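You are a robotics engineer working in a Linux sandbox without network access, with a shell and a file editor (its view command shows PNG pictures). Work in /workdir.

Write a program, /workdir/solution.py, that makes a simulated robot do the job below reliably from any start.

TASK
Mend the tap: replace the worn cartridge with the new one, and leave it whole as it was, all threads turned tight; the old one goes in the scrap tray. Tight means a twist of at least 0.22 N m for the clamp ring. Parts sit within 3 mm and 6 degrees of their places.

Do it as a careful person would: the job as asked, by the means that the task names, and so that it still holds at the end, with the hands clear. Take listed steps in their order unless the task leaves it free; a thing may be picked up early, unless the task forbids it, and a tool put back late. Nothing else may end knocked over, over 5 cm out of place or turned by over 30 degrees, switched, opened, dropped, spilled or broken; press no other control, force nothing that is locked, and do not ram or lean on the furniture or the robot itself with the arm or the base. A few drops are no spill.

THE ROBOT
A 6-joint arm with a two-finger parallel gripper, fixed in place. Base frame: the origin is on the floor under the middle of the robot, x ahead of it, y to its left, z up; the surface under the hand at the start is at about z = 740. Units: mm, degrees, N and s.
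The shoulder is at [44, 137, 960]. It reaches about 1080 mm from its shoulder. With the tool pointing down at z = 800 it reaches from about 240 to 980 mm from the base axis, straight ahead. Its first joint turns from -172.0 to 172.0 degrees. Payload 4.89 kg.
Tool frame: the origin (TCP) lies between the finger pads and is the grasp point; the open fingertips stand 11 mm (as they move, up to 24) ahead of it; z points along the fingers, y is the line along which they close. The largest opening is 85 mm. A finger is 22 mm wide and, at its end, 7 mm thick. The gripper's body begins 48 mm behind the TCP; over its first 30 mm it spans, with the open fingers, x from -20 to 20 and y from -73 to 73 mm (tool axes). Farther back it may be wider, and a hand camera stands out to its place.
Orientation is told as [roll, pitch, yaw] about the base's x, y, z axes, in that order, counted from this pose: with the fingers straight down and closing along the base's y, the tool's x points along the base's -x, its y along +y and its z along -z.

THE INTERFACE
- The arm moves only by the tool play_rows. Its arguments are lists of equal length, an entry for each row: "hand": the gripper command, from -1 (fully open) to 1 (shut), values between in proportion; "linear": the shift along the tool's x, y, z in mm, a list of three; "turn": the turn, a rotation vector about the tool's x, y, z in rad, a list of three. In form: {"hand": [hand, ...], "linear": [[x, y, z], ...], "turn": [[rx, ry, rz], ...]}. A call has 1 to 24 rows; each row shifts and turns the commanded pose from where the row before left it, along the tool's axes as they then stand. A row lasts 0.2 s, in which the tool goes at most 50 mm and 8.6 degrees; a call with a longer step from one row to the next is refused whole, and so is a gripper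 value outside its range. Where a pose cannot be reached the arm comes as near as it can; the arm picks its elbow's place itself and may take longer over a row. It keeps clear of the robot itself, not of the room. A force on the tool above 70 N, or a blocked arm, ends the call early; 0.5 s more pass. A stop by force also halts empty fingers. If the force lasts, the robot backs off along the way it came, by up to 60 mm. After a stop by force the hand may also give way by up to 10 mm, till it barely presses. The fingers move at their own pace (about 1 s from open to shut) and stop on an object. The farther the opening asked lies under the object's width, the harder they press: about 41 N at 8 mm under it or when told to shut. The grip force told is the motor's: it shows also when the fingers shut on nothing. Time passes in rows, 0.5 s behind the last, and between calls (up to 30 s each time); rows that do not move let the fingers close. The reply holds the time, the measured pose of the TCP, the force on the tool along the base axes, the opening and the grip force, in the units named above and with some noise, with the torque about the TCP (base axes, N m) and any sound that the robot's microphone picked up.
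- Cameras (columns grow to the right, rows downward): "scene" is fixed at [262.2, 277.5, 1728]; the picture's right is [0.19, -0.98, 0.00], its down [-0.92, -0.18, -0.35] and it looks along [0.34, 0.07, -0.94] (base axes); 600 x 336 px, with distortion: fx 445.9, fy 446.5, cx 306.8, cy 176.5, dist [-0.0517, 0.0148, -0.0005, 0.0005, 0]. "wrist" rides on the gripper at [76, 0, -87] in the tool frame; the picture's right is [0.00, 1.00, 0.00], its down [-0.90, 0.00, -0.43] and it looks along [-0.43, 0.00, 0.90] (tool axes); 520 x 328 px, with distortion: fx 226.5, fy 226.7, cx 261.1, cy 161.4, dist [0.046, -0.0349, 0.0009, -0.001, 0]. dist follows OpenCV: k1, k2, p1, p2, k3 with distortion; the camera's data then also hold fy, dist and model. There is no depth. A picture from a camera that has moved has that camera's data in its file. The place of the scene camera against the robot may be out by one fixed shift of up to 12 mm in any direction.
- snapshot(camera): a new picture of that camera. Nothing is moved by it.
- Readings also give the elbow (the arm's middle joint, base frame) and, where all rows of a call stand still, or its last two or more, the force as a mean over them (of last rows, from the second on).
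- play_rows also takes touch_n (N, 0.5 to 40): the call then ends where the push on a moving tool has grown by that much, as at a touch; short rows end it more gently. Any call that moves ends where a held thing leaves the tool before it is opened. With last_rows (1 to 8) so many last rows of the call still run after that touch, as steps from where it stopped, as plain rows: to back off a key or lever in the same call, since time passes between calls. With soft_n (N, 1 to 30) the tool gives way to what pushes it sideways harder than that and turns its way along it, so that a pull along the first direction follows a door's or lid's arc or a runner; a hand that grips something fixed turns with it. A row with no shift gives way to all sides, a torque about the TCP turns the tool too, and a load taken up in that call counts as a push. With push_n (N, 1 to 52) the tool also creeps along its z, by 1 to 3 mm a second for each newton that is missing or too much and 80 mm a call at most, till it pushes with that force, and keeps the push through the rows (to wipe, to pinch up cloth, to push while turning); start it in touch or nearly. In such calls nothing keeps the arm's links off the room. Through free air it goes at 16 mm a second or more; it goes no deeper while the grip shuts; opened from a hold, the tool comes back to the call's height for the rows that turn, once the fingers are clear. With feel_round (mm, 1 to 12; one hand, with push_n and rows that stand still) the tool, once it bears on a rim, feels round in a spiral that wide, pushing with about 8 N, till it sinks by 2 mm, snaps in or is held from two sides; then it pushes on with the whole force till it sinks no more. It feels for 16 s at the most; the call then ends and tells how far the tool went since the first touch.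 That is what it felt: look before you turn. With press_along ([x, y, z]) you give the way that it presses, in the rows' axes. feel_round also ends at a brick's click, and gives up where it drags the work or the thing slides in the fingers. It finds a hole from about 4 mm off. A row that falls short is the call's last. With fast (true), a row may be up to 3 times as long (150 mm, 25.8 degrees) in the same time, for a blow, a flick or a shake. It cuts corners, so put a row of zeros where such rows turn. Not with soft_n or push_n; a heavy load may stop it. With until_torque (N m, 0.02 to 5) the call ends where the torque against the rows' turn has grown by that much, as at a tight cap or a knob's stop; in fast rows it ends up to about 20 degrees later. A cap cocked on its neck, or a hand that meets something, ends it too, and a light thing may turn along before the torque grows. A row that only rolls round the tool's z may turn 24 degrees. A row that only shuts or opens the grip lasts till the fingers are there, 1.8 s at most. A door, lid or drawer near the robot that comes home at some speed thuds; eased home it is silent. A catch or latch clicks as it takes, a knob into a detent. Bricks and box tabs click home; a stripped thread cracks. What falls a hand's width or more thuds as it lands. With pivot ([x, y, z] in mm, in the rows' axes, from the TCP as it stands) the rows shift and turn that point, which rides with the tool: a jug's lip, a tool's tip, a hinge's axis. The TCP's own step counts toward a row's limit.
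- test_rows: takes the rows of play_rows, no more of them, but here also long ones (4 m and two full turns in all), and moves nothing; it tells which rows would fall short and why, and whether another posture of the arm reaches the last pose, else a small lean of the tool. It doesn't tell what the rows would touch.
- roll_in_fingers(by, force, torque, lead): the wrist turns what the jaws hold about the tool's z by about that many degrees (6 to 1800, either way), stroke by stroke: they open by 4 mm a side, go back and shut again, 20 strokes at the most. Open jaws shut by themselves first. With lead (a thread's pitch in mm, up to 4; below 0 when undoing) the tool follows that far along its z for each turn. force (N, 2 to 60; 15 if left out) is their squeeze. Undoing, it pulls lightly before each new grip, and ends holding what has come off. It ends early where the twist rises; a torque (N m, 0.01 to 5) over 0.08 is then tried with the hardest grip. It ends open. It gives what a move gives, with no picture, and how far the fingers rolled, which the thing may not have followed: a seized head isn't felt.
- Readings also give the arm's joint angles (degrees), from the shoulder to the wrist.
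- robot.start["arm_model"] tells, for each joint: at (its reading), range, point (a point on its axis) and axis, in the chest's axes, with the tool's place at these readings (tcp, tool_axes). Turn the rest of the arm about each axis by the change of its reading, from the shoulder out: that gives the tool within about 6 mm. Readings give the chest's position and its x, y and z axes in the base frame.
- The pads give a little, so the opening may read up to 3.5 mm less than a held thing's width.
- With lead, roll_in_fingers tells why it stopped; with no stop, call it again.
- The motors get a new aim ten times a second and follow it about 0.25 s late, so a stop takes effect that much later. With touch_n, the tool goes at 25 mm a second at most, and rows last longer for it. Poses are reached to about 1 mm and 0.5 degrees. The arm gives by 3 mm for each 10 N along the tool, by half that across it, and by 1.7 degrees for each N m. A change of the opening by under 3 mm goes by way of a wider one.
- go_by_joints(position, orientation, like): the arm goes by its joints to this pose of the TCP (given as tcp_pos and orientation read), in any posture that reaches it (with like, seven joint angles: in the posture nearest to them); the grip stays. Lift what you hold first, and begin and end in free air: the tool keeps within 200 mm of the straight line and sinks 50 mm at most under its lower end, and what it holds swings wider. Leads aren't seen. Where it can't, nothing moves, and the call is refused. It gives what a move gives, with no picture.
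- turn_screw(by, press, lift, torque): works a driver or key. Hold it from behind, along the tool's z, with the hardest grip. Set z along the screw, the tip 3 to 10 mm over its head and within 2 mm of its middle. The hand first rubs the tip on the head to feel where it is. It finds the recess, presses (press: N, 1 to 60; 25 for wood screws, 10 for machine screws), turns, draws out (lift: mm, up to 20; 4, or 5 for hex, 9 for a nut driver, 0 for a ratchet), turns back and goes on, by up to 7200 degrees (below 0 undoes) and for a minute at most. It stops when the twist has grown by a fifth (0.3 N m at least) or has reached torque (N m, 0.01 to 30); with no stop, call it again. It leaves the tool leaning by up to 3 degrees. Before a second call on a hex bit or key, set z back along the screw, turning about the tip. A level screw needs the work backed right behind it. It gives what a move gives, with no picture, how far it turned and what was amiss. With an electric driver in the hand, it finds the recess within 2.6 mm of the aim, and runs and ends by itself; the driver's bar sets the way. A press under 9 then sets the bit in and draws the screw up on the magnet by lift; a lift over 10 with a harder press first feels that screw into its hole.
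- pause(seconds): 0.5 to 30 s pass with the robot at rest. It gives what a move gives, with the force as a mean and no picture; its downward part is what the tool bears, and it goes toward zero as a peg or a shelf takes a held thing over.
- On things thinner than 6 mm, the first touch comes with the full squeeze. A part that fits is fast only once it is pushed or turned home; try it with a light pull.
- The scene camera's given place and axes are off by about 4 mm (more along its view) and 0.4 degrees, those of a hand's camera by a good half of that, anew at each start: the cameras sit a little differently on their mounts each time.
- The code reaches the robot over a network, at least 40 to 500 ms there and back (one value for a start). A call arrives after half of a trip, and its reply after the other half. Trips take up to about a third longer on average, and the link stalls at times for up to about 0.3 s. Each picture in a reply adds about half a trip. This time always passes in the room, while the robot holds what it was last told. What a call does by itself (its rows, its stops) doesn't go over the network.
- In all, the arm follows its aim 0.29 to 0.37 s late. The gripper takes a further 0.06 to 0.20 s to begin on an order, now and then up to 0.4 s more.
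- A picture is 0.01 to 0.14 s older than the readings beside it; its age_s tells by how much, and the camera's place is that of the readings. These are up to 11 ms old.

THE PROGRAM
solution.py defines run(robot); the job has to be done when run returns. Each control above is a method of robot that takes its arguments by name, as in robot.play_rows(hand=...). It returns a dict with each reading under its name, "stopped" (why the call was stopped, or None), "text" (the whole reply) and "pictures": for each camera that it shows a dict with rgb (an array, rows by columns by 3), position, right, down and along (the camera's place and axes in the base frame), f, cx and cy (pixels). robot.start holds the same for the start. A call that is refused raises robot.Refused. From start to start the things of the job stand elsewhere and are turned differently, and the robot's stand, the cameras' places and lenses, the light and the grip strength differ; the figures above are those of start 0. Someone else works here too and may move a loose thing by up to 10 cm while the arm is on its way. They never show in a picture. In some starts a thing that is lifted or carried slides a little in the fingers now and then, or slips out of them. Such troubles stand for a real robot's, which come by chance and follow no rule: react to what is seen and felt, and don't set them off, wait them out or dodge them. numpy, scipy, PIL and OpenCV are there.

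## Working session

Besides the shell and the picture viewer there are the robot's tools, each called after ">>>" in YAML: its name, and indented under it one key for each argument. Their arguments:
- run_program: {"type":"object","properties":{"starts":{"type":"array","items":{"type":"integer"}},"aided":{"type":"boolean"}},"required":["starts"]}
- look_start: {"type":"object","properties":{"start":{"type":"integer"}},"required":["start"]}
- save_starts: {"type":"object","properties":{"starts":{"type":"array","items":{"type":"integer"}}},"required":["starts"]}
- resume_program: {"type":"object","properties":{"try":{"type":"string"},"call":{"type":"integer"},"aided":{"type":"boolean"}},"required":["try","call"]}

Start 0 reads:
t: 0.0
tcp_pos: [482.0, 184.4, 1130.9]
orientation: [0.0, 0.0, 0.0]
wrist_force: [-0.2, 0.1, 0.1]
torque: [0.0, 0.04, -0.01]
opening: 85.4
finger_force: 0.1
joint angles: [6.7, -6.9, 0.0, 98.2, 91.3, 90.0, 6.7]
elbow: [9.9, -1.8, 1379.6]
chest position: [0.1, 0.1, 960.2]
chest axes: [[1.0, 0.0, 0.0], [0.0, 1.0, 0.0], [0.0, 0.0, 1.0]]
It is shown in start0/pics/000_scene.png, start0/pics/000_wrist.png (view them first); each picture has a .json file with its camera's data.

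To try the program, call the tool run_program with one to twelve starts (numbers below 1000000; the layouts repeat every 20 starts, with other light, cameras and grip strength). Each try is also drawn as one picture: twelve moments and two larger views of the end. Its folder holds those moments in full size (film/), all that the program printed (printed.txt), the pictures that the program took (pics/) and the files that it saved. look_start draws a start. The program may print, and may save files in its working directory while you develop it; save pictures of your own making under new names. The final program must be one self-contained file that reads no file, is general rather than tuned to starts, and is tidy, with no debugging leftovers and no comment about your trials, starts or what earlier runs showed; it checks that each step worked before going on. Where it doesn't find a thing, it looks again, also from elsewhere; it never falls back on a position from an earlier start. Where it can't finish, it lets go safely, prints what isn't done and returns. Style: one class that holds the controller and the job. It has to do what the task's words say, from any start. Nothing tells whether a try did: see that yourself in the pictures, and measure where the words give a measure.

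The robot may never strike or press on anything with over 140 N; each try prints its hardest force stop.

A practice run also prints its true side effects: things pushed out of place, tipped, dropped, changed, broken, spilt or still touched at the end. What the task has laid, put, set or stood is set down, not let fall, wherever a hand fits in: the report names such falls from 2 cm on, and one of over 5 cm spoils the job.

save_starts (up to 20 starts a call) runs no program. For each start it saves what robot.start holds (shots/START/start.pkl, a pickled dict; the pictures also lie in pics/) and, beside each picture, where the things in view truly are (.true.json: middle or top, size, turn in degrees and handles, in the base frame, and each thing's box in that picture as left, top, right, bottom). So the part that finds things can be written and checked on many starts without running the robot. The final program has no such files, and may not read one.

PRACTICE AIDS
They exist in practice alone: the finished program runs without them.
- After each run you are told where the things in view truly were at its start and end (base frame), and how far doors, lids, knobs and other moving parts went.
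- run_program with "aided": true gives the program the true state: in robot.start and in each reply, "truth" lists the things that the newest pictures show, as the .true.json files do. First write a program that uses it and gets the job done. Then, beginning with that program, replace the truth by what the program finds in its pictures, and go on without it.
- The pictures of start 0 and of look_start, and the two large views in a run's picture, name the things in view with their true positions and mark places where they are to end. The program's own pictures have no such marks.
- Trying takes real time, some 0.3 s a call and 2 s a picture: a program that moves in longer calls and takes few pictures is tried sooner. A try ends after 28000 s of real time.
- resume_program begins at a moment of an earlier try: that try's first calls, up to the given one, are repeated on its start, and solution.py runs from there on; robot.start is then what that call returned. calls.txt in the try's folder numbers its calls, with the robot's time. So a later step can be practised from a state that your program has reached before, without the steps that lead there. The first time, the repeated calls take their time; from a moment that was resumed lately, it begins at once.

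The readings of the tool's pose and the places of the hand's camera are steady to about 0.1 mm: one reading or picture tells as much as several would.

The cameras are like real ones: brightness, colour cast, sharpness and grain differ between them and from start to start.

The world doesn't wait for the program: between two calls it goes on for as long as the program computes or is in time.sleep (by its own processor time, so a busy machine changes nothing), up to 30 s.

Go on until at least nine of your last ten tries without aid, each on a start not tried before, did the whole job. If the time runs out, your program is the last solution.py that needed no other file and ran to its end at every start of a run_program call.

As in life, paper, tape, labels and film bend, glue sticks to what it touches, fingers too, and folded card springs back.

```bash
cd /workdir; ls -laR . | head -50; cat start0/pics/*.json; nproc; free -g; python3 -c "import cv2, scipy, numpy; print(cv2.__version__, scipy.__version__, numpy.__version__)"; pip list 2>/dev/null
```

```text
.:
total 16
drwxr-xr-x  4 agent agent 4096 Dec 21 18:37 .
drwxr-xr-x 22 root  root  4096 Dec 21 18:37 ..
drwxr-xr-x  2 agent agent 4096 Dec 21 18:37 pics
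drwxr-xr-x  3 agent agent 4096 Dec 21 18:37 start0

./pics:
total 8
drwxr-xr-x 2 agent agent 4096 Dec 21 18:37 .
drwxr-xr-x 4 agent agent 4096 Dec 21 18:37 ..

./start0:
total 12
drwxr-xr-x 3 agent agent 4096 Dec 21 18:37 .
drwxr-xr-x 4 agent agent 4096 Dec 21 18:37 ..
drwxr-xr-x 2 agent agent 4096 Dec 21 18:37 pics

./start0/pics:
total 460
drwxr-xr-x 2 agent agent   4096 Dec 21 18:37 .
drwxr-xr-x 3 agent agent   4096 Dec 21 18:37 ..
-rw-r--r-- 1 agent agent    275 Jan  1  1970 000_scene.json
-rw-r--r-- 1 agent agent 250083 Jan  1  1970 000_scene.png
-rw-r--r-- 1 agent agent    270 Jan  1  1970 000_wrist.json
-rw-r--r-- 1 agent agent 198787 Jan  1  1970 000_wrist.png
{"position": [262.2, 277.5, 1728.0], "right": [0.1912, -0.9815, 0.0], "down": [-0.9207, -0.1794, -0.3465], "along": [0.3401, 0.0663, -0.9381], "f": 445.9, "cx": 306.8, "cy": 176.5, "fy": 446.5, "dist": [-0.0517, 0.0148, -0.0005, 0.0005, 0], "model": "radial", "age_s": 0.121}{"position": [405.6, 185.6, 1218.2], "right": [-0.0003, 1.0, 0.001], "down": [0.9026, -0.0001, 0.4305], "along": [0.4305, 0.0011, -0.9026], "f": 226.5, "cx": 261.1, "cy": 161.4, "fy": 226.7, "dist": [0.046, -0.0349, 0.0009, -0.001, 0], "model": "radial", "age_s": 0.024}2
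               total        used        free      shared  buff/cache   available
Mem:               3           0           3           0           0           3
Swap:              0           0           0
4.12.0 1.16.1 2.3.5
```

View /workdir/start0/pics/000_scene.png

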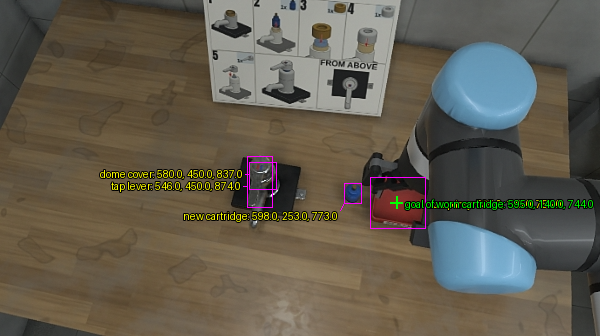

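View /workdir/start0/pics/000_wrist.png

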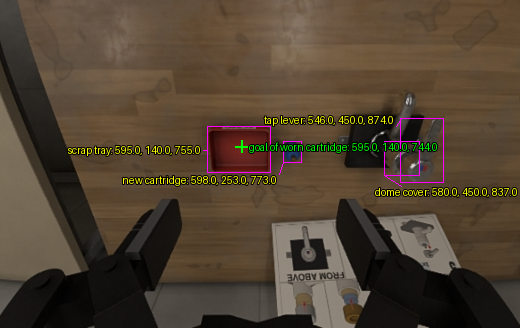

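>>> save_starts:
  starts: [0,1,2,3,4,5,6,7,8,9,10,11,12,13,14,15,16,17,18,19]

```text
shots/0: start.pkl, pics/000_scene.true.json, pics/000_wrist.true.json
shots/1: start.pkl, pics/000_scene.true.json, pics/000_wrist.true.json
shots/2: start.pkl, pics/000_scene.true.json, pics/000_wrist.true.json
shots/3: start.pkl, pics/000_scene.true.json, pics/000_wrist.true.json
shots/4: start.pkl, pics/000_scene.true.json, pics/000_wrist.true.json
shots/5: start.pkl, pics/000_scene.true.json, pics/000_wrist.true.json
shots/6: start.pkl, pics/000_scene.true.json, pics/000_wrist.true.json
shots/7: start.pkl, pics/000_scene.true.json, pics/000_wrist.true.json
shots/8: start.pkl, pics/000_scene.true.json, pics/000_wrist.true.json
shots/9: start.pkl, pics/000_scene.true.json, pics/000_wrist.true.json
shots/10: start.pkl, pics/000_scene.true.json, pics/000_wrist.true.json
shots/11: start.pkl, pics/000_scene.true.json, pics/000_wrist.true.json
shots/12: start.pkl, pics/000_scene.true.json, pics/000_wrist.true.json
shots/13: start.pkl, pics/000_scene.true.json, pics/000_wrist.true.json
shots/14: start.pkl, pics/000_scene.true.json, pics/000_wrist.true.json
shots/15: start.pkl, pics/000_scene.true.json, pics/000_wrist.true.json
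shots/16: start.pkl, pics/000_scene.true.json, pics/000_wrist.true.json
shots/17: start.pkl, pics/000_scene.true.json, pics/000_wrist.true.json
shots/18: start.pkl, pics/000_scene.true.json, pics/000_wrist.true.json
shots/19: start.pkl, pics/000_scene.true.json, pics/000_wrist.true.json
```

```bash
cd /workdir; ls -R shots | head -30; cat shots/0/pics/*.true.json; python3 -c "
import pickle
d=pickle.load(open('shots/0/start.pkl','rb'))
for k,v in d.items():
    if k!='pictures': print(k,v)
for k,v in d['pictures'].items():
    print(k,{a:(b if a!='rgb' else b.shape) for a,b in v.items()})
"
```

```text
shots:
0
1
10
11
12
13
14
15
16
17
18
19
2
3
4
5
6
7
8
9

shots/0:
pics
start.pkl

shots/0/pics:
000_scene.json
000_scene.png
000_scene.true.json
{"time_s": 0.0, "things": [{"name": "new cartridge", "centre": [598.0, 253.0, 773.0], "size": [35.0, 35.0, 66.0], "yaw": -26.0, "tilt": 0, "foot_top_z": [740.0, 806.0], "box": [344, 183, 361, 203]}, {"name": "dome cover", "centre": [580.0, 450.0, 837.0], "size": [56.0, 56.0, 33.0], "yaw": -90.0, "tilt": 0, "foot_top_z": [820.0, 853.0], "box": [249, 162, 276, 189]}, {"name": "tap lever", "centre": [546.0, 450.0, 874.0], "size": [42.0, 109.0, 26.0], "yaw": -90.0, "tilt": 0, "foot_top_z": [861.0, 887.0], "box": [247, 156, 272, 207]}, {"name": "mixer scrap", "top": [595.0, 140.0, 744.0], "size": [124.0, 94.0], "yaw": -90.0}, {"name": "scrap tray", "centre": [595.0, 140.0, 755.0], "size": [130.0, 100.0, 30.0], "yaw": -90.0, "tilt": 0, "foot_top_z": [740.0, 770.0], "box": [370, 177, 425, 228]}]}{"time_s": 0.0, "things": [{"name": "new cartridge", "centre": [598.0, 253.0, 773.0], "size": [35.0, 35.0, 66.0], "yaw": -26.0, "tilt": 0, "foot_top_z": [740.0, 806.0], "box": [283, 141, 301, 162]}, {"name": "dome cover", "centre": [580.0, 450.0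, 837.0], "size": [56.0, 56.0, 33.0], "yaw": -90.0, "tilt": 0, "foot_top_z": [820.0, 853.0], "box": [384, 141, 419, 175]}, {"name": "tap lever", "centre": [546.0, 450.0, 874.0], "size": [42.0, 109.0, 26.0], "yaw": -90.0, "tilt": 0, "foot_top_z": [861.0, 887.0], "box": [400, 118, 443, 182]}, {"name": "mixer scrap", "top": [595.0, 140.0, 744.0], "size": [124.0, 94.0], "yaw": -90.0}, {"name": "scrap tray", "centre": [595.0, 140.0, 755.0], "size": [130.0, 100.0, 30.0], "yaw": -90.0, "tilt": 0, "foot_top_z": [740.0, 770.0], "box": [207, 126, 270, 172]}]}stopped None
text t: 0.0
tcp_pos: [482.0, 184.4, 1130.9]
orientation: [0.0, 0.0, 0.0]
wrist_force: [-0.2, 0.1, 0.1]
torque: [0.0, 0.04, -0.01]
opening: 85.4
finger_force: 0.1
joint angles: [6.7, -6.9, 0.0, 98.2, 91.3, 90.0, 6.7]
elbow: [9.9, -1.8, 1379.6]
chest position: [0.1, 0.1, 960.2]
chest axes: [[1.0, 0.0, 0.0], [0.0, 1.0, 0.0], [0.0, 0.0, 1.0]]
t 0.0
tcp_pos [482.0, 184.4, 1130.9]
orientation [0.0, 0.0, 0.0]
wrist_force [-0.2, 0.1, 0.1]
torque [0.0, 0.04, -0.01]
opening 85.4
finger_force 0.1
joint angles [6.7, -6.9, 0.0, 98.2, 91.3, 90.0, 6.7]
elbow [9.9, -1.8, 1379.6]
chest position [0.1, 0.1, 960.2]
chest axes [[1.0, 0.0, 0.0], [0.0, 1.0, 0.0], [0.0, 0.0, 1.0]]
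arm_model {'at': [6.7, -6.92, 0.0, 98.23, 91.33, 90.01, 6.68], 'range': [[-170.0, 170.0], [-95.0, 112.0], [0.0, 0.0], [2.0, 164.0], [-66.0, 273.0], [-170.0, 170.0], [-175.0, 175.0]], 'point': [[60.0, 0.0, 0.0], [43.9, 137.1, 0.0], [43.9, 137.1, 0.0], [8.3, 1.0, 421.9], [397.5, 46.7, 413.0], [382.7, 172.8, 413.0], [482.1, 184.4, 313.0]], 'axis': [[0.0, 0.0, 1.0], [-0.1166, 0.9932, 0.0], [0.0, 0.0, 0.0], [-0.1166, 0.9932, 0.0], [0.1166, -0.9932, 0.0], [-0.9932, -0.1166, -0.0004], [0.0004, -0.0002, -1.0]], 'slides': [False, False, False, False, False, False, False], 'tcp': [482.1, 184.4, 171.0], 'tool_axes': [[-1.0, -0.0003, -0.0004], [-0.0003, 1.0, -0.0002], [0.0004, -0.0002, -1.0]]}
scene {'position': array([ 262.2,  277.5, 1728. ]), 'right': array([ 0.1912, -0.9815,  0.    ]), 'down': array([-0.9207, -0.1794, -0.3465]), 'along': array([ 0.3401,  0.0663, -0.9381]), 'f': 445.9, 'cx': 306.8, 'cy': 176.5, 'fy': 446.5, 'dist': array([-0.0517,  0.0148, -0.0005,  0.0005,  0.    ]), 'model': 'radial', 'age_s': 0.121, 'rgb': (336, 600, 3)}
wrist {'position': array([ 405.6,  185.6, 1218.2]), 'right': array([-3.e-04,  1.e+00,  1.e-03]), 'down': array([ 9.026e-01, -1.000e-04,  4.305e-01]), 'along': array([ 0.4305,  0.0011, -0.9026]), 'f': 226.5, 'cx': 261.1, 'cy': 161.4, 'fy': 226.7, 'dist': array([ 0.046 , -0.0349,  0.0009, -0.001 ,  0.    ]), 'model': 'radial', 'age_s': 0.024, 'rgb': (328, 520, 3)}
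```

```bash
cd /workdir; mkdir -p v; cat > montage.py <<'E'
import pickle, cv2, numpy as np, json
ims=[];ws=[]
for s in range(20):
    d=pickle.load(open(f'shots/{s}/start.pkl','rb'))
    ims.append(d['pictures']['scene']['rgb']); ws.append(d['pictures']['wrist']['rgb'])
    t=json.load(open(f'shots/{s}/pics/000_scene.true.json'))['things']
    print(s,d['tcp_pos'],d['orientation'],d['arm_model']['point'][1], d['chest position'], ims[-1].shape, ws[-1].shape)
    for x in t: print('    ',x['name'],x.get('centre',x.get('top')),x['size'],x['yaw'],x.get('foot_top_z'))
def m(l,n,c):
    l=[cv2.resize(i,(l[0].shape[1],l[0].shape[0])) for i in l]
    cv2.imwrite(n,np.vstack([np.hstack(l[i:i+c]) for i in range(0,len(l),c)])[...,::-1])
m(ims[:9],'v/s0.png',3); m(ims[9:18],'v/s1.png',3); m(ws[:9],'v/w0.png',3); m(ws[9:18],'v/w1.png',3)
a=ims[0][0:125,200:400]; cv2.imwrite('v/sheet.png',cv2.resize(a,None,fx=6,fy=6,interpolation=cv2.INTER_CUBIC)[...,::-1])
E
python3 montage.py
```

```text
0 [482.0, 184.4, 1130.9] [0.0, 0.0, 0.0] [43.9, 137.1, 0.0] [0.1, 0.1, 960.2] (336, 600, 3) (328, 520, 3)
     new cartridge [598.0, 253.0, 773.0] [35.0, 35.0, 66.0] -26.0 [740.0, 806.0]
     dome cover [580.0, 450.0, 837.0] [56.0, 56.0, 33.0] -90.0 [820.0, 853.0]
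     tap lever [546.0, 450.0, 874.0] [42.0, 109.0, 26.0] -90.0 [861.0, 887.0]
     mixer scrap [595.0, 140.0, 744.0] [124.0, 94.0] -90.0 None
     scrap tray [595.0, 140.0, 755.0] [130.0, 100.0, 30.0] -90.0 [740.0, 770.0]
1 [550.0, -128.0, 1127.6] [0.0, 0.0, 0.0] [129.0, 119.5, 0.0] [0.1, -0.0, 960.1] (336, 600, 3) (328, 520, 3)
     new cartridge [648.0, 248.0, 773.0] [35.0, 35.0, 66.0] -122.0 [740.0, 806.0]
     dome cover [580.0, 350.0, 837.0] [56.0, 56.0, 33.0] -90.0 [820.0, 853.0]
     tap lever [546.0, 350.0, 874.0] [42.0, 109.0, 26.0] -90.0 [861.0, 887.0]
     mixer scrap [645.0, 100.0, 744.0] [124.0, 94.0] -96.0 None
2 [234.4, 420.1, 1123.8] [0.0, 0.0, 0.0] [-46.2, 88.1, 0.0] [-0.0, 0.0, 959.8] (336, 600, 3) (328, 520, 3)
     new cartridge [562.0, 253.0, 773.0] [35.0, 35.0, 66.0] 141.0 [740.0, 806.0]
     dome cover [580.0, 400.0, 837.0] [56.0, 56.0, 33.0] -90.0 [820.0, 853.0]
     tap lever [546.0, 400.0, 874.0] [42.0, 109.0, 26.0] -90.0 [861.0, 887.0]
     mixer scrap [595.0, 90.0, 744.0] [124.0, 94.0] -90.0 None
3 [504.4, 181.9, 1105.4] [0.0, 0.0, 0.0] [45.4, 137.2, 0.0] [-0.1, -0.1, 960.0] (336, 600, 3) (328, 520, 3)
     new cartridge [564.0, 349.0, 773.0] [35.0, 35.0, 66.0] 18.0 [740.0, 806.0]
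     dome cover [630.0, 500.0, 837.0] [56.0, 56.0, 33.0] -90.0 [820.0, 853.0]
     tap lever [596.0, 500.0, 874.0] [42.0, 109.0, 26.0] -90.0 [861.0, 887.0]
     mixer scrap [725.0, 261.0, 744.0] [124.0, 94.0] -16.0 None
     scrap tray [725.0, 261.0, 755.0] [130.0, 100.0, 30.0] -16.0 [740.0, 770.0]
4 [250.1, 415.3, 1100.4] [0.0, 0.0, 0.0] [-43.1, 91.7, 0.0] [0.0, -0.1, 960.0] (336, 600, 3) (328, 520, 3)
     new cartridge [587.0, 329.0, 773.0] [35.0, 35.0, 66.0] -85.0 [740.0, 806.0]
     dome cover [580.0, 500.0, 837.0] [56.0, 56.0, 33.0] -90.0 [820.0, 853.0]
     tap lever [546.0, 500.0, 874.0] [42.0, 109.0, 26.0] -90.0 [861.0, 887.0]
     mixer scrap [595.0, 190.0, 744.0] [124.0, 94.0] -90.0 None
5 [340.4, 276.8, 1086.8] [0.0, 0.0, 0.0] [2.3, 125.4, 0.0] [-0.0, 0.1, 959.8] (336, 600, 3) (328, 520, 3)
     new cartridge [115.0, 575.0, 773.0] [35.0, 35.0, 66.0] 94.0 [740.0, 806.0]
     dome cover [198.0, 693.0, 837.0] [56.0, 56.0, 33.0] -45.0 [820.0, 853.0]
     tap lever [174.0, 669.0, 874.0] [42.0, 109.0, 26.0] -45.0 [861.0, 887.0]
     mixer scrap [371.0, 716.0, 744.0] [124.0, 94.0] 150.0 None
6 [560.2, -16.4, 1168.4] [0.0, 0.0, 0.0] [101.3, 131.7, 0.0] [0.0, 0.1, 960.0] (336, 600, 3) (328, 520, 3)
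     new cartridge [739.0, 463.0, 773.0] [35.0, 35.0, 66.0] -178.0 [740.0, 806.0]
     dome cover [580.0, 450.0, 837.0] [56.0, 56.0, 33.0] -90.0 [820.0, 853.0]
     tap lever [546.0, 450.0, 874.0] [42.0, 109.0, 26.0] -90.0 [861.0, 887.0]
     mixer scrap [730.0, 256.0, 744.0] [124.0, 94.0] 52.0 None
7 [258.5, 437.7, 1116.3] [0.0, 0.0, 0.0] [-44.8, 89.8, 0.0] [-0.0, -0.2, 959.9] (336, 600, 3) (328, 520, 3)
     new cartridge [745.0, 253.0, 773.0] [35.0, 35.0, 66.0] -177.0 [740.0, 806.0]
     dome cover [680.0, 400.0, 837.0] [56.0, 56.0, 33.0] -90.0 [820.0, 853.0]
     tap lever [646.0, 400.0, 874.0] [42.0, 109.0, 26.0] -90.0 [861.0, 887.0]
     mixer scrap [695.0, 90.0, 744.0] [124.0, 94.0] -90.0 None
8 [109.8, 426.1, 1118.5] [0.0, 0.0, 0.0] [-65.2, 58.0, 0.0] [-0.1, 0.0, 960.0] (336, 600, 3) (328, 520, 3)
     new cartridge [556.0, 270.0, 773.0] [35.0, 35.0, 66.0] -38.0 [740.0, 806.0]
     dome cover [580.0, 450.0, 837.0] [56.0, 56.0, 33.0] -90.0 [820.0, 853.0]
     tap lever [546.0, 450.0, 874.0] [42.0, 109.0, 26.0] -90.0 [861.0, 887.0]
     mixer scrap [706.0, 312.0, 744.0] [124.0, 94.0] 177.0 None
9 [211.0, 470.6, 1103.5] [0.0, 0.0, 0.0] [-55.0, 76.2, 0.0] [0.1, -0.1, 959.7] (336, 600, 3) (328, 520, 3)
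     new cartridge [541.0, 387.0, 773.0] [35.0, 35.0, 66.0] 81.0 [740.0, 806.0]
     dome cover [630.0, 450.0, 837.0] [56.0, 56.0, 33.0] -90.0 [820.0, 853.0]
     tap lever [596.0, 450.0, 874.0] [42.0, 109.0, 26.0] -90.0 [861.0, 887.0]
     mixer scrap [645.0, 140.0, 744.0] [124.0, 94.0] -90.0 None
10 [391.5, 400.3, 1134.1] [0.0, 0.0, 0.0] [-20.0, 112.4, 0.0] [0.1, 0.1, 960.1] (336, 600, 3) (328, 520, 3)
     new cartridge [474.0, 513.0, 773.0] [35.0, 35.0, 66.0] 63.0 [740.0, 806.0]
     dome cover [680.0, 550.0, 837.0] [56.0, 56.0, 33.0] -90.0 [820.0, 853.0]
     tap lever [646.0, 550.0, 874.0] [42.0, 109.0, 26.0] -90.0 [861.0, 887.0]
     mixer scrap [748.0, 387.0, 744.0] [124.0, 94.0] 7.0 None
11 [262.8, 419.8, 1147.0] [0.0, 0.0, 0.0] [-41.7, 93.2, 0.0] [-0.1, -0.1, 960.0] (336, 600, 3) (328, 520, 3)
     new cartridge [653.0, 264.0, 773.0] [35.0, 35.0, 66.0] 110.0 [740.0, 806.0]
     dome cover [580.0, 350.0, 837.0] [56.0, 56.0, 33.0] -90.0 [820.0, 853.0]
     tap lever [546.0, 350.0, 874.0] [42.0, 109.0, 26.0] -90.0 [861.0, 887.0]
     mixer scrap [595.0, 40.0, 744.0] [124.0, 94.0] -90.0 None
12 [189.1, -422.4, 1100.1] [-0.1, 0.0, 0.0] [198.0, -1.6, 0.0] [0.1, 0.0, 959.9] (336, 600, 3) (328, 520, 3)
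     new cartridge [525.0, -362.0, 773.0] [35.0, 35.0, 66.0] 27.0 [740.0, 806.0]
     dome cover [580.0, -150.0, 837.0] [56.0, 56.0, 33.0] -90.0 [820.0, 853.0]
     tap lever [547.0, -150.0, 874.0] [42.0, 109.0, 26.0] -90.0 [861.0, 887.0]
     mixer scrap [677.0, -405.0, 744.0] [124.0, 94.0] -179.0 None
13 [579.1, -68.0, 1110.3] [0.0, 0.0, 0.0] [112.4, 127.6, 0.0] [0.0, -0.1, 959.9] (336, 600, 3) (328, 520, 3)
     new cartridge [514.0, 220.0, 773.0] [35.0, 35.0, 66.0] -79.0 [740.0, 806.0]
     dome cover [580.0, 400.0, 837.0] [56.0, 56.0, 33.0] -90.0 [820.0, 853.0]
     tap lever [546.0, 400.0, 874.0] [42.0, 109.0, 26.0] -90.0 [861.0, 887.0]
     mixer scrap [595.0, 90.0, 744.0] [124.0, 94.0] -90.0 None
     scrap tray [595.0, 90.0, 755.0] [130.0, 100.0, 30.0] -90.0 [740.0, 770.0]
14 [451.4, 330.7, 1072.3] [0.0, 0.0, 0.1] [1.7, 125.1, 0.0] [0.1, 0.0, 960.1] (336, 600, 3) (328, 520, 3)
     new cartridge [790.0, 220.0, 773.0] [35.0, 35.0, 66.0] 0.0 [740.0, 806.0]
     dome cover [630.0, 450.0, 837.0] [56.0, 56.0, 33.0] -90.0 [820.0, 853.0]
     tap lever [596.0, 450.0, 874.0] [42.0, 109.0, 26.0] -90.0 [861.0, 887.0]
     mixer scrap [646.0, 207.0, 744.0] [124.0, 94.0] -44.0 None
     scrap tray [646.0, 207.0, 755.0] [130.0, 100.0, 30.0] -44.0 [740.0, 770.0]
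15 [347.8, 448.9, 1145.2] [0.0, 0.0, 0.0] [-33.7, 101.3, 0.0] [-0.1, -0.1, 960.0] (336, 600, 3) (328, 520, 3)
     new cartridge [606.0, 276.0, 773.0] [35.0, 35.0, 66.0] -151.0 [740.0, 806.0]
     dome cover [580.0, 450.0, 837.0] [56.0, 56.0, 33.0] -90.0 [820.0, 853.0]
     tap lever [546.0, 450.0, 874.0] [42.0, 109.0, 26.0] -90.0 [861.0, 887.0]
     mixer scrap [721.0, 270.0, 744.0] [124.0, 94.0] -10.0 None
16 [221.5, 596.9, 1090.4] [0.0, 0.0, 0.0] [-62.2, 64.1, 0.0] [-0.2, 0.0, 959.9] (336, 600, 3) (328, 520, 3)
     new cartridge [591.0, 263.0, 773.0] [35.0, 35.0, 66.0] -6.0 [740.0, 806.0]
     dome cover [580.0, 450.0, 837.0] [56.0, 56.0, 33.0] -90.0 [820.0, 853.0]
     tap lever [546.0, 450.0, 874.0] [42.0, 109.0, 26.0] -90.0 [861.0, 887.0]
     mixer scrap [595.0, 140.0, 744.0] [124.0, 94.0] -90.0 None
17 [526.8, 69.7, 1073.1] [0.0, 0.0, 0.0] [79.2, 136.7, 0.0] [0.0, -0.1, 959.9] (336, 600, 3) (328, 520, 3)
     new cartridge [568.0, 335.0, 773.0] [35.0, 35.0, 66.0] -94.0 [740.0, 806.0]
     dome cover [580.0, 500.0, 837.0] [56.0, 56.0, 33.0] -90.0 [820.0, 853.0]
     tap lever [546.0, 500.0, 874.0] [42.0, 109.0, 26.0] -90.0 [861.0, 887.0]
     mixer scrap [595.0, 190.0, 744.0] [124.0, 94.0] -90.0 None
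     scrap tray [595.0, 190.0, 755.0] [130.0, 100.0, 30.0] -90.0 [740.0, 770.0]
18 [632.3, -40.1, 1078.0] [0.0, 0.0, 0.0] [101.6, 131.6, 0.0] [-0.0, -0.0, 959.8] (336, 600, 3) (328, 520, 3)
     new cartridge [525.0, 182.0, 773.0] [35.0, 35.0, 66.0] 108.0 [740.0, 806.0]
     dome cover [580.0, 400.0, 837.0] [56.0, 56.0, 33.0] -90.0 [820.0, 853.0]
     tap lever [546.0, 400.0, 874.0] [42.0, 109.0, 26.0] -90.0 [861.0, 887.0]
     mixer scrap [646.0, 170.0, 744.0] [124.0, 94.0] 53.0 None
     scrap tray [646.0, 170.0, 755.0] [130.0, 100.0, 30.0] 53.0 [740.0, 770.0]
19 [365.0, 318.8, 1171.9] [0.0, 0.0, 0.0] [-6.0, 121.2, 0.0] [-0.0, -0.2, 960.0] (336, 600, 3) (328, 520, 3)
     new cartridge [620.0, 224.0, 773.0] [35.0, 35.0, 66.0] -154.0 [740.0, 806.0]
     dome cover [680.0, 450.0, 837.0] [56.0, 56.0, 33.0] -90.0 [820.0, 853.0]
     tap lever [646.0, 450.0, 874.0] [42.0, 109.0, 26.0] -90.0 [861.0, 887.0]
     mixer scrap [782.0, 290.0, 744.0] [124.0, 94.0] 30.0 None
```

View /workdir/v/s0.png

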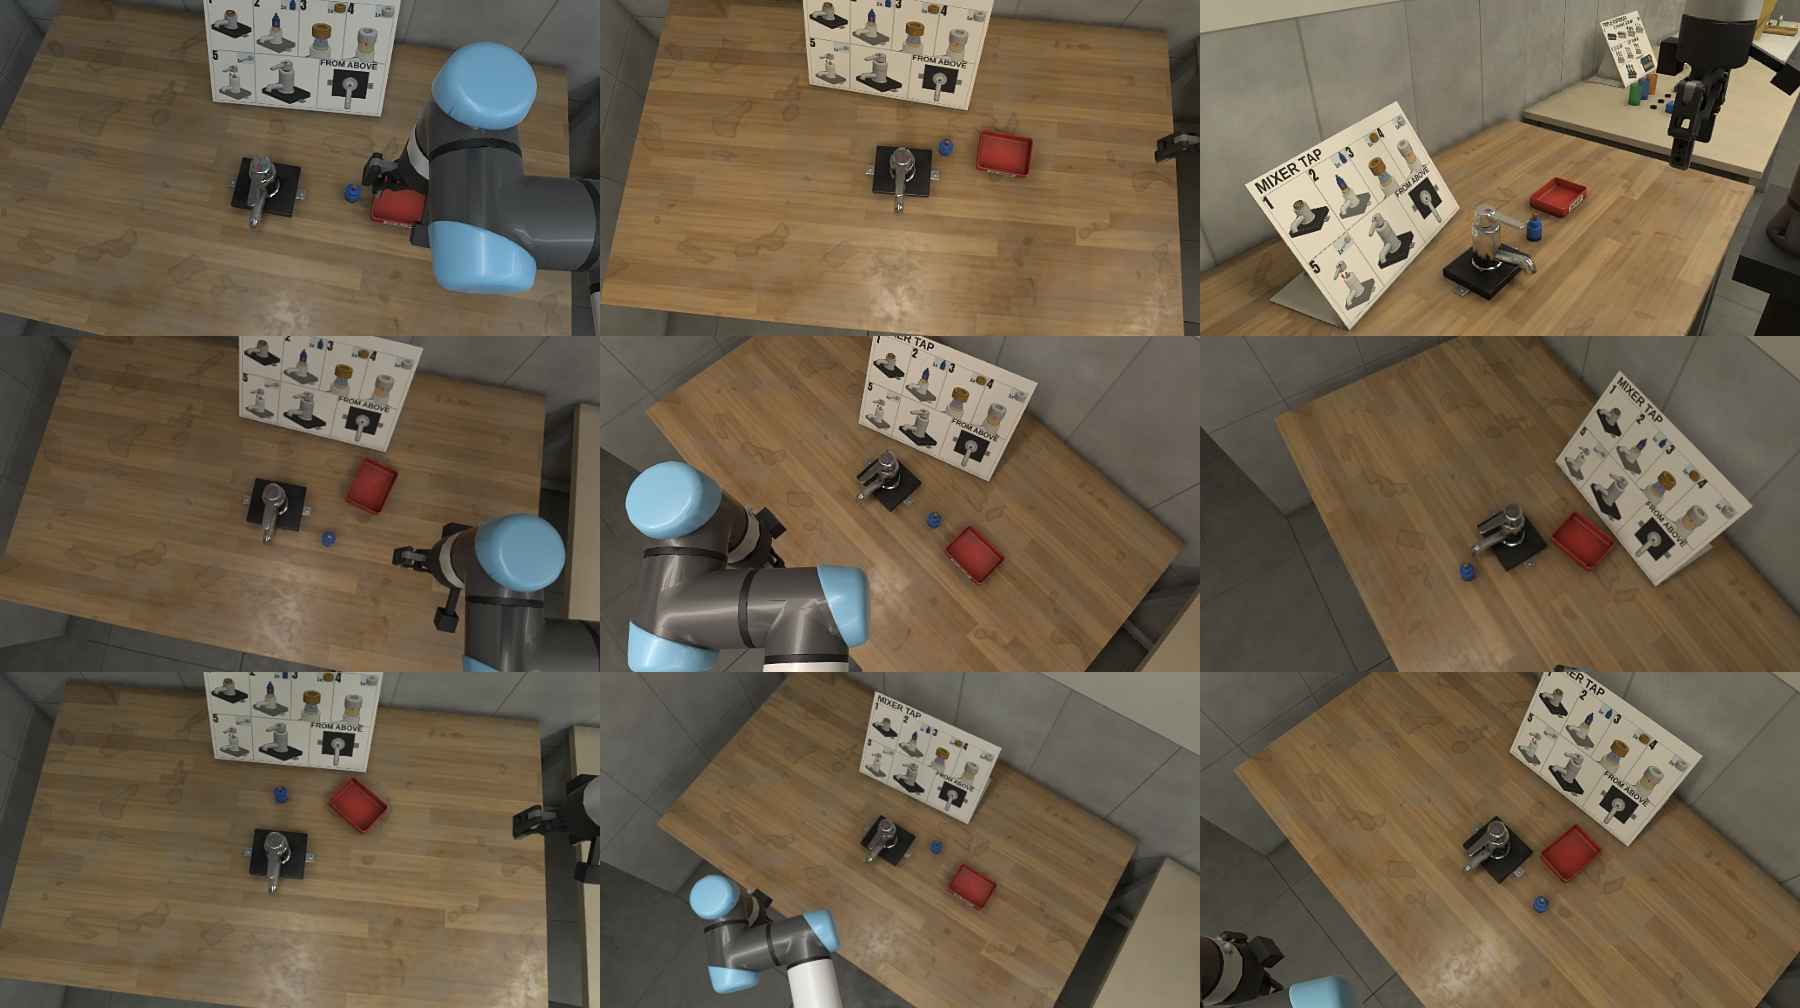

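View /workdir/v/sheet.png

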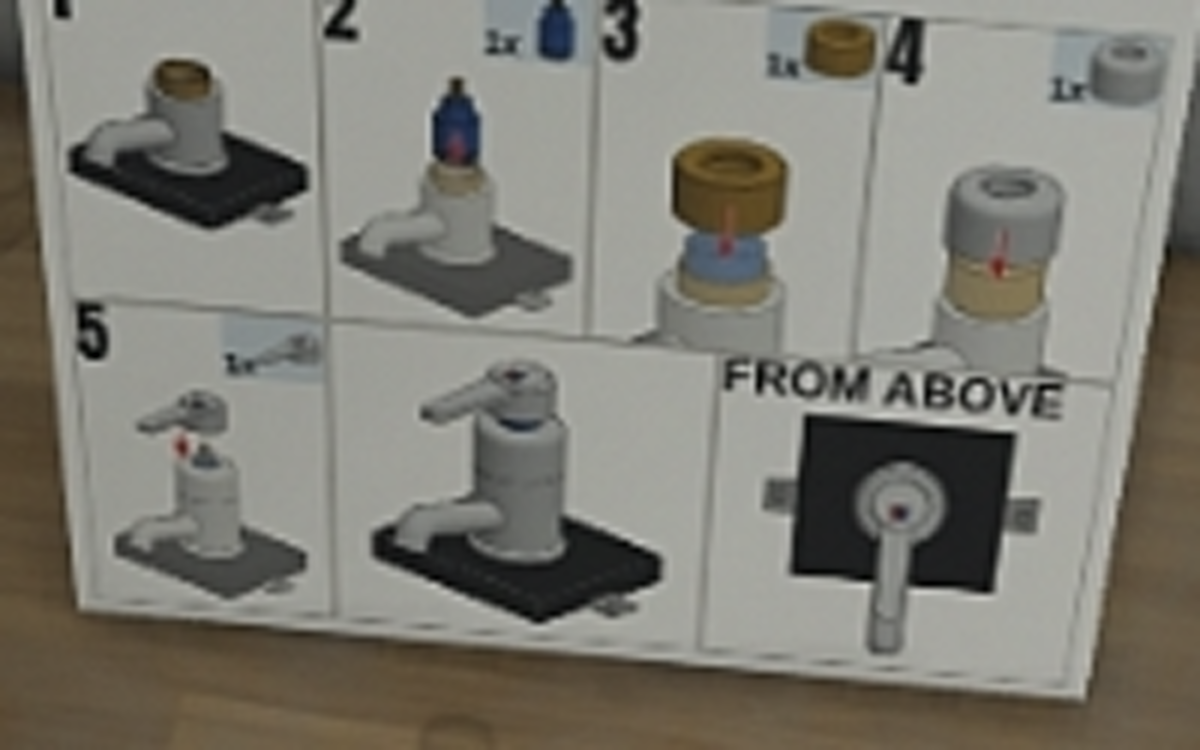

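View /workdir/v/s1.png

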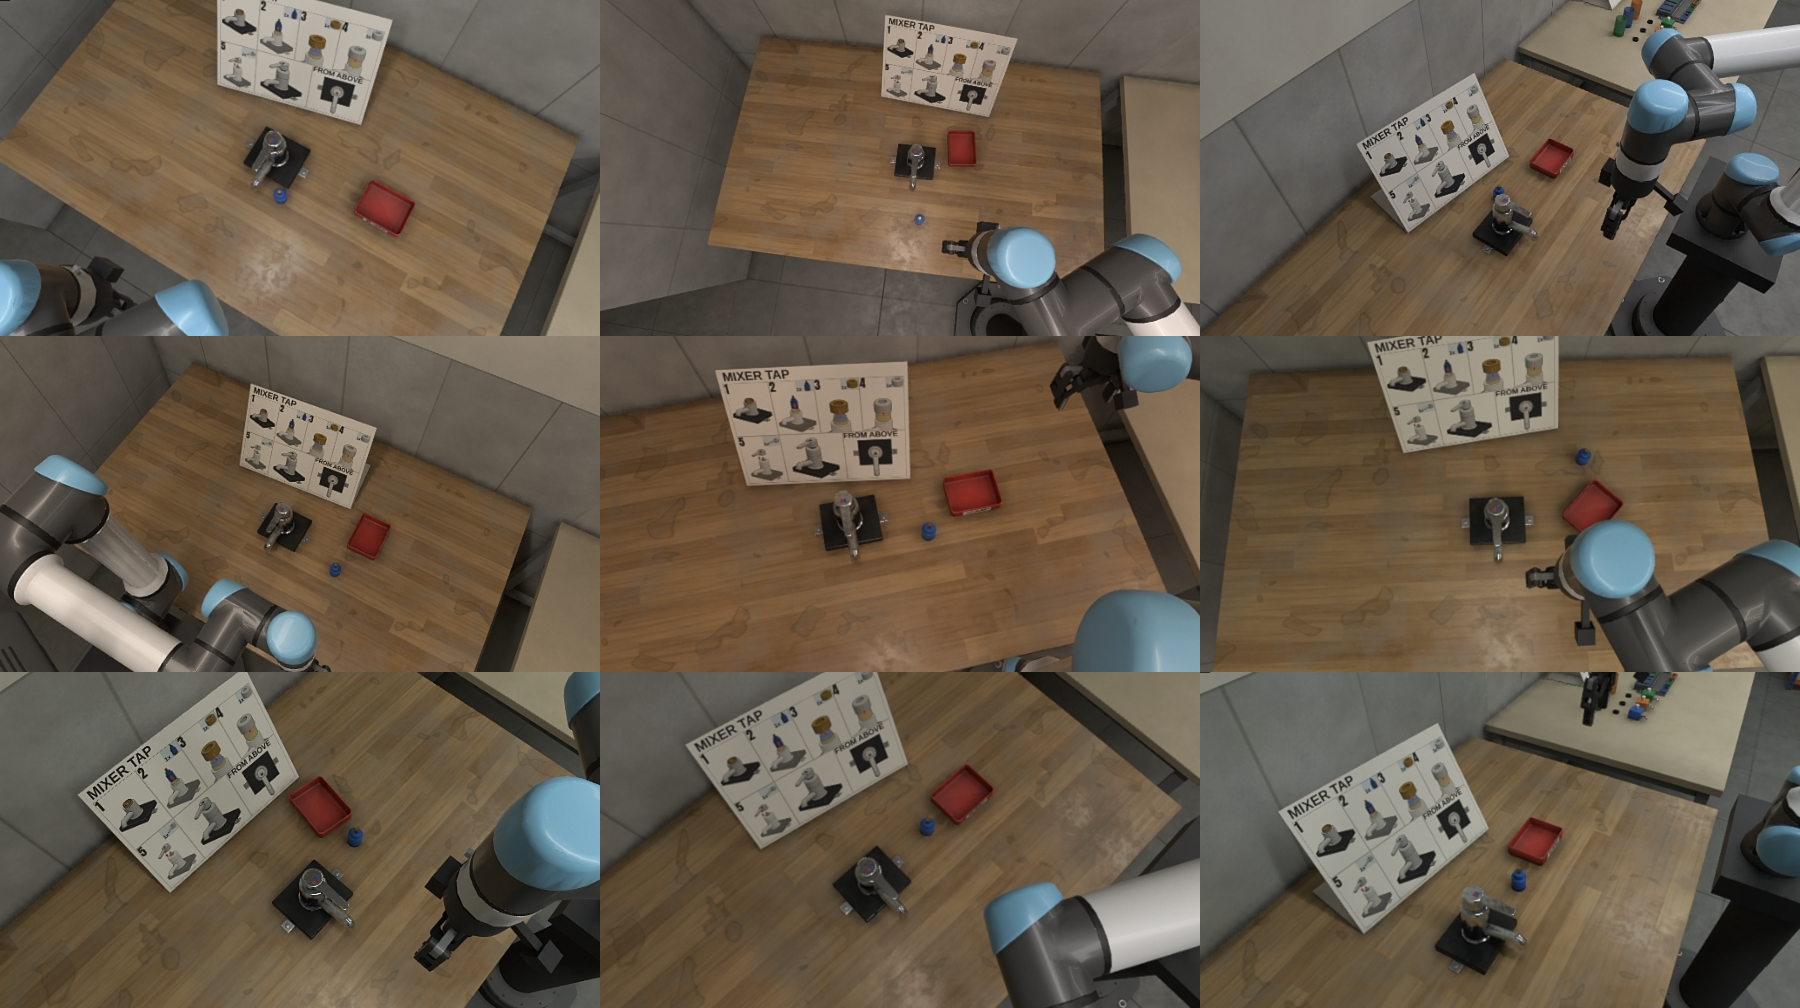

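View /workdir/v/w0.png

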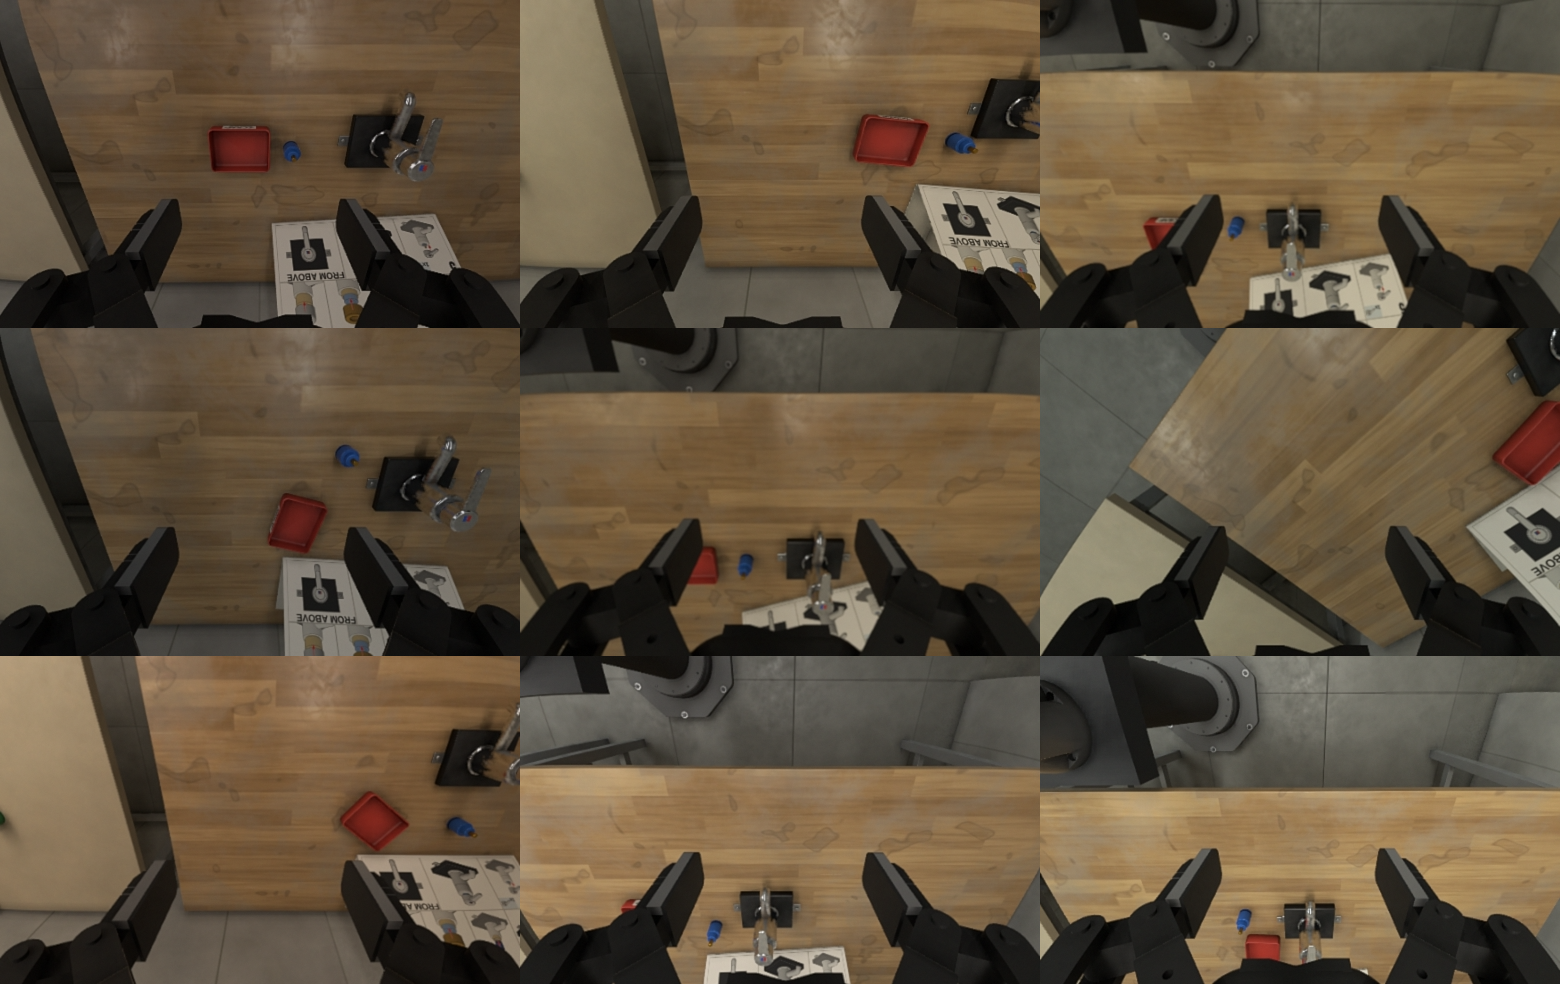

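```bash
cd /workdir; cat > base.py <<'E'
import numpy as np, cv2, pickle, json
from scipy.spatial.transform import Rotation as Rot
R0=np.diag([-1.,1.,-1.])
def ori(r,p,y): return Rot.from_euler('xyz',[r,p,y],degrees=True).as_matrix()@R0
class X:
    def __init__(s,robot):
        s.r=robot; s.last=robot.start; s.hand=-1.; s.n=0
    @property
    def p(s): return np.array(s.last['tcp_pos'],float)
    @property
    def R(s): return ori(*s.last['orientation'])
    def call(s,name,show=True,full=False,**k):
        o=getattr(s.r,name)(**k)
        if 'tcp_pos' in o: s.last=o
        if full: print(name,o['text'])
        elif show: print(name,{a:b for a,b in k.items() if a not in('hand','linear','turn')},'|',*[f"{a}={o.get(a)}" for a in ('t','tcp_pos','orientation','wrist_force','torque','opening','finger_force','stopped')],[ (a,o[a]) for a in o if a not in ('t','tcp_pos','orientation','wrist_force','torque','opening','finger_force','stopped','text','pictures','truth','joint angles','elbow','chest position','chest axes')], list(o.get('pictures',{})))
        return o
    def rows(s,p,R,step=40,ang=8,hold=0):
        d=np.array(p,float)-s.p; Rc=s.R; rv=Rot.from_matrix(Rc.T@R).as_rotvec()
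        n=int(max(1,np.ceil(np.linalg.norm(d)/step),np.ceil(np.degrees(np.linalg.norm(rv))/ang)))
        L=[];T=[]
        for i in range(n):
            L.append((Rc.T@d/n).tolist()); T.append((rv/n).tolist()); Rc=Rc@Rot.from_rotvec(rv/n).as_matrix()
        for i in range(hold): L.append([0,0,0]); T.append([0,0,0])
        return L,T
    def go(s,p,R=None,step=40,ang=8,hold=0,hand=None,full=False,**k):
        if hand is not None: s.hand=hand
        if R is None: R=s.R
        L,T=s.rows(p,R,step,ang,hold)
        for i in range(0,len(L),24):
            o=s.call('play_rows',full=full,hand=[s.hand]*len(L[i:i+24]),linear=L[i:i+24],turn=T[i:i+24],**k)
            if o['stopped']: break
        return o
    def grip(s,w,full=False):
        s.hand=float(np.clip(1-2*w/85,-1,1))
        return s.call('play_rows',full=full,hand=[s.hand]*3,linear=[[0,0,0]]*3,turn=[[0,0,0]]*3)
    def snap(s,tag,cam='wrist'):
        o=s.r.snapshot(camera=cam)
        pic=o['pictures'][cam]
        pickle.dump(dict(pic=pic,p=s.p,R=s.R,truth=o.get('truth'),opening=s.last['opening']),open(f'x_{tag}.pkl','wb'))
        cv2.imwrite(f'x_{tag}.png',pic['rgb'][...,::-1])
        if o.get('truth'): print(tag,'truth',[(t['name'],t.get('centre'),t.get('size'),t['yaw'],t.get('tilt'),t.get('foot_top_z')) for t in o['truth']])
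        return o
    def look(s,target,dist,R):
        # put the camera's axis through target
        cam=np.array([76,0,-87.]); al=np.array([-.43,0,.9026])
        return s.go(np.array(target)-R@(cam+dist*al),R,hold=1)
E
cat > e1.py <<'E'
def run(robot):
    x=X(robot)
    print(robot.start.get('truth'))
    tap=np.array([580,450,840.]); c=np.array([598,253,780.])
    x.go([580,400,1050],ori(0,0,0),full=True)
    o=x.snap('a0'); print(o['text'], o.keys())
    x.look(tap,220,ori(0,0,0)); x.snap('a1')
    x.look(tap+[0,0,20],170,ori(0,25,0)); x.snap('a2')
    x.go([580,450,1000],ori(0,0,90)); x.look(tap,230,ori(0,-30,90)); x.snap('a3')
    x.go([580,450,1000],ori(0,0,0))
    x.go([600,400,1050],ori(0,-25,0)); x.snap('a4')
    x.go([700,440,980],ori(0,-25,0)); x.snap('a5')
    x.go([598,253,950],ori(0,0,0))
    x.look(c,150,ori(0,0,0)); x.snap('a6')
    x.look(c+[0,0,20],140,ori(0,25,0)); x.snap('a7')
    x.go([540,253,900],ori(0,0,0))
    x.look(c,150,ori(0,-35,0)); x.snap('a8')
    x.go([540,253,900],ori(0,0,0))
    x.go([598,253,785],ori(0,0,0)); x.snap('a9')
    x.go([598,253,900],ori(0,0,0))
E
cat base.py e1.py > solution.py
```

```text
(no output)
```

>>> run_program:
  starts: [0]
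  aided: true

```text
start 0: the program ran to its end; ended at 33 s after 26 calls; force stops 0; side effects: none; picture: runs/002_start0/film.png
truly, at the start (base frame, mm): new cartridge middle [598.0, 253.0, 773.0], turned -26.0 degrees; dome cover middle [580.0, 450.0, 837.0], turned -90.0 degrees; tap lever middle [546.0, 450.0, 874.0], turned -90.0 degrees; mixer scrap top [595.0, 140.0, 744.0], turned -90.0 degrees; scrap tray middle [595.0, 140.0, 755.0], turned -90.0 degrees
truly, at the end (base frame, mm): new cartridge middle [598.0, 253.0, 773.0], turned -26.0 degrees; dome cover middle [580.0, 450.0, 837.0], turned -90.0 degrees; tap lever middle [546.0, 450.0, 874.0], turned -90.0 degrees; worn cartridge middle [580.0, 450.0, 841.0], turned -90.0 degrees; mixer scrap top [595.0, 140.0, 744.0], turned -90.0 degrees; scrap tray middle [595.0, 140.0, 755.0], turned -90.0 degrees; tap leaflet middle [890.0, 431.0, 873.0], turned -85.0 degrees
0, [861.0, 887.0]), ('mixer scrap', None, [124.0, 94.0], -90.0, None, None), ('scrap tray', [595.0, 140.0, 755.0], [130.0, 100.0, 30.0], -90.0, 0, [740.0, 770.0]), ('tap leaflet', [890.0, 431.0, 873.0], [420.0, 193.0, 265.0], -85.0, 0, [740.0, 1005.0])]
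play_rows {} | t=25.5 tcp_pos=[540.6, 253.1, 899.4] orientation=[0.2, 0.0, -0.2] wrist_force=[0.9, -0.7, -0.3] torque=[-0.02, -0.01, 0.0] opening=85.4 finger_force=0.1 stopped=None [("joints allow a turn about the tool's z of", [160.0, -180.0])] []
play_rows {} | t=27.4 tcp_pos=[579.7, 253.3, 826.8] orientation=[-0.1, -34.9, 0.2] wrist_force=[0.9, -0.6, -0.3] torque=[0.01, 0.04, 0.0] opening=85.4 finger_force=0.1 stopped=None [("joints allow a turn about the tool's z of", [160.0, -180.0])] []
a8 truth [('new cartridge', [598.0, 253.0, 773.0], [35.0, 35.0, 66.0], -26.0, 0, [740.0, 806.0]), ('dome cover', [580.0, 450.0, 837.0], [56.0, 56.0, 33.0], -90.0, 0, [820.0, 853.0]), ('tap lever', [546.0, 450.0, 874.0], [42.0, 109.0, 26.0], -90.0, 0, [861.0, 887.0]), ('mixer scrap', None, [124.0, 94.0], -90.0, None, None), ('scrap tray', [595.0, 140.0, 755.0], [130.0, 100.0, 30.0], -90.0, 0, [740.0, 770.0]), ('tap leaflet', [890.0, 431.0, 873.0], [420.0, 193.0, 265.0], -85.0, 0, [740.0, 1005.0])]
play_rows {} | t=29.4 tcp_pos=[539.5, 253.3, 900.2] orientation=[-0.2, -0.2, 0.3] wrist_force=[0.1, 0.2, -0.7] torque=[0.01, 0.02, 0.02] opening=85.4 finger_force=0.0 stopped=None [("joints allow a turn about the tool's z of", [160.0, -180.0])] []
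play_rows {} | t=31.1 tcp_pos=[597.0, 252.5, 784.4] orientation=[0.1, 0.2, -0.2] wrist_force=[0.3, 0.7, -0.2] torque=[-0.02, 0.0, 0.01] opening=85.4 finger_force=0.0 stopped=None [("joints allow a turn about the tool's z of", [160.0, -180.0])] []
a9 truth [('new cartridge', [598.0, 253.0, 773.0], [35.0, 35.0, 66.0], -26.0, 0, [740.0, 806.0]), ('dome cover', [580.0, 450.0, 837.0], [56.0, 56.0, 33.0], -90.0, 0, [820.0, 853.0]), ('tap lever', [546.0, 450.0, 874.0], [42.0, 109.0, 26.0], -90.0, 0, [861.0, 887.0]), ('mixer scrap', None, [124.0, 94.0], -90.0, None, None), ('scrap tray', [595.0, 140.0, 755.0], [130.0, 100.0, 30.0], -90.0, 0, [740.0, 770.0]), ('tap leaflet', [890.0, 431.0, 873.0], [420.0, 193.0, 265.0], -85.0, 0, [740.0, 1005.0])]
play_rows {} | t=32.7 tcp_pos=[598.9, 253.0, 901.5] orientation=[0.1, 0.1, -0.2] wrist_force=[-0.1, 0.1, 0.6] torque=[-0.04, -0.01, 0.02] opening=85.4 finger_force=0.1 stopped=None [("joints allow a turn about the tool's z of", [160.0, -180.0])] []
```

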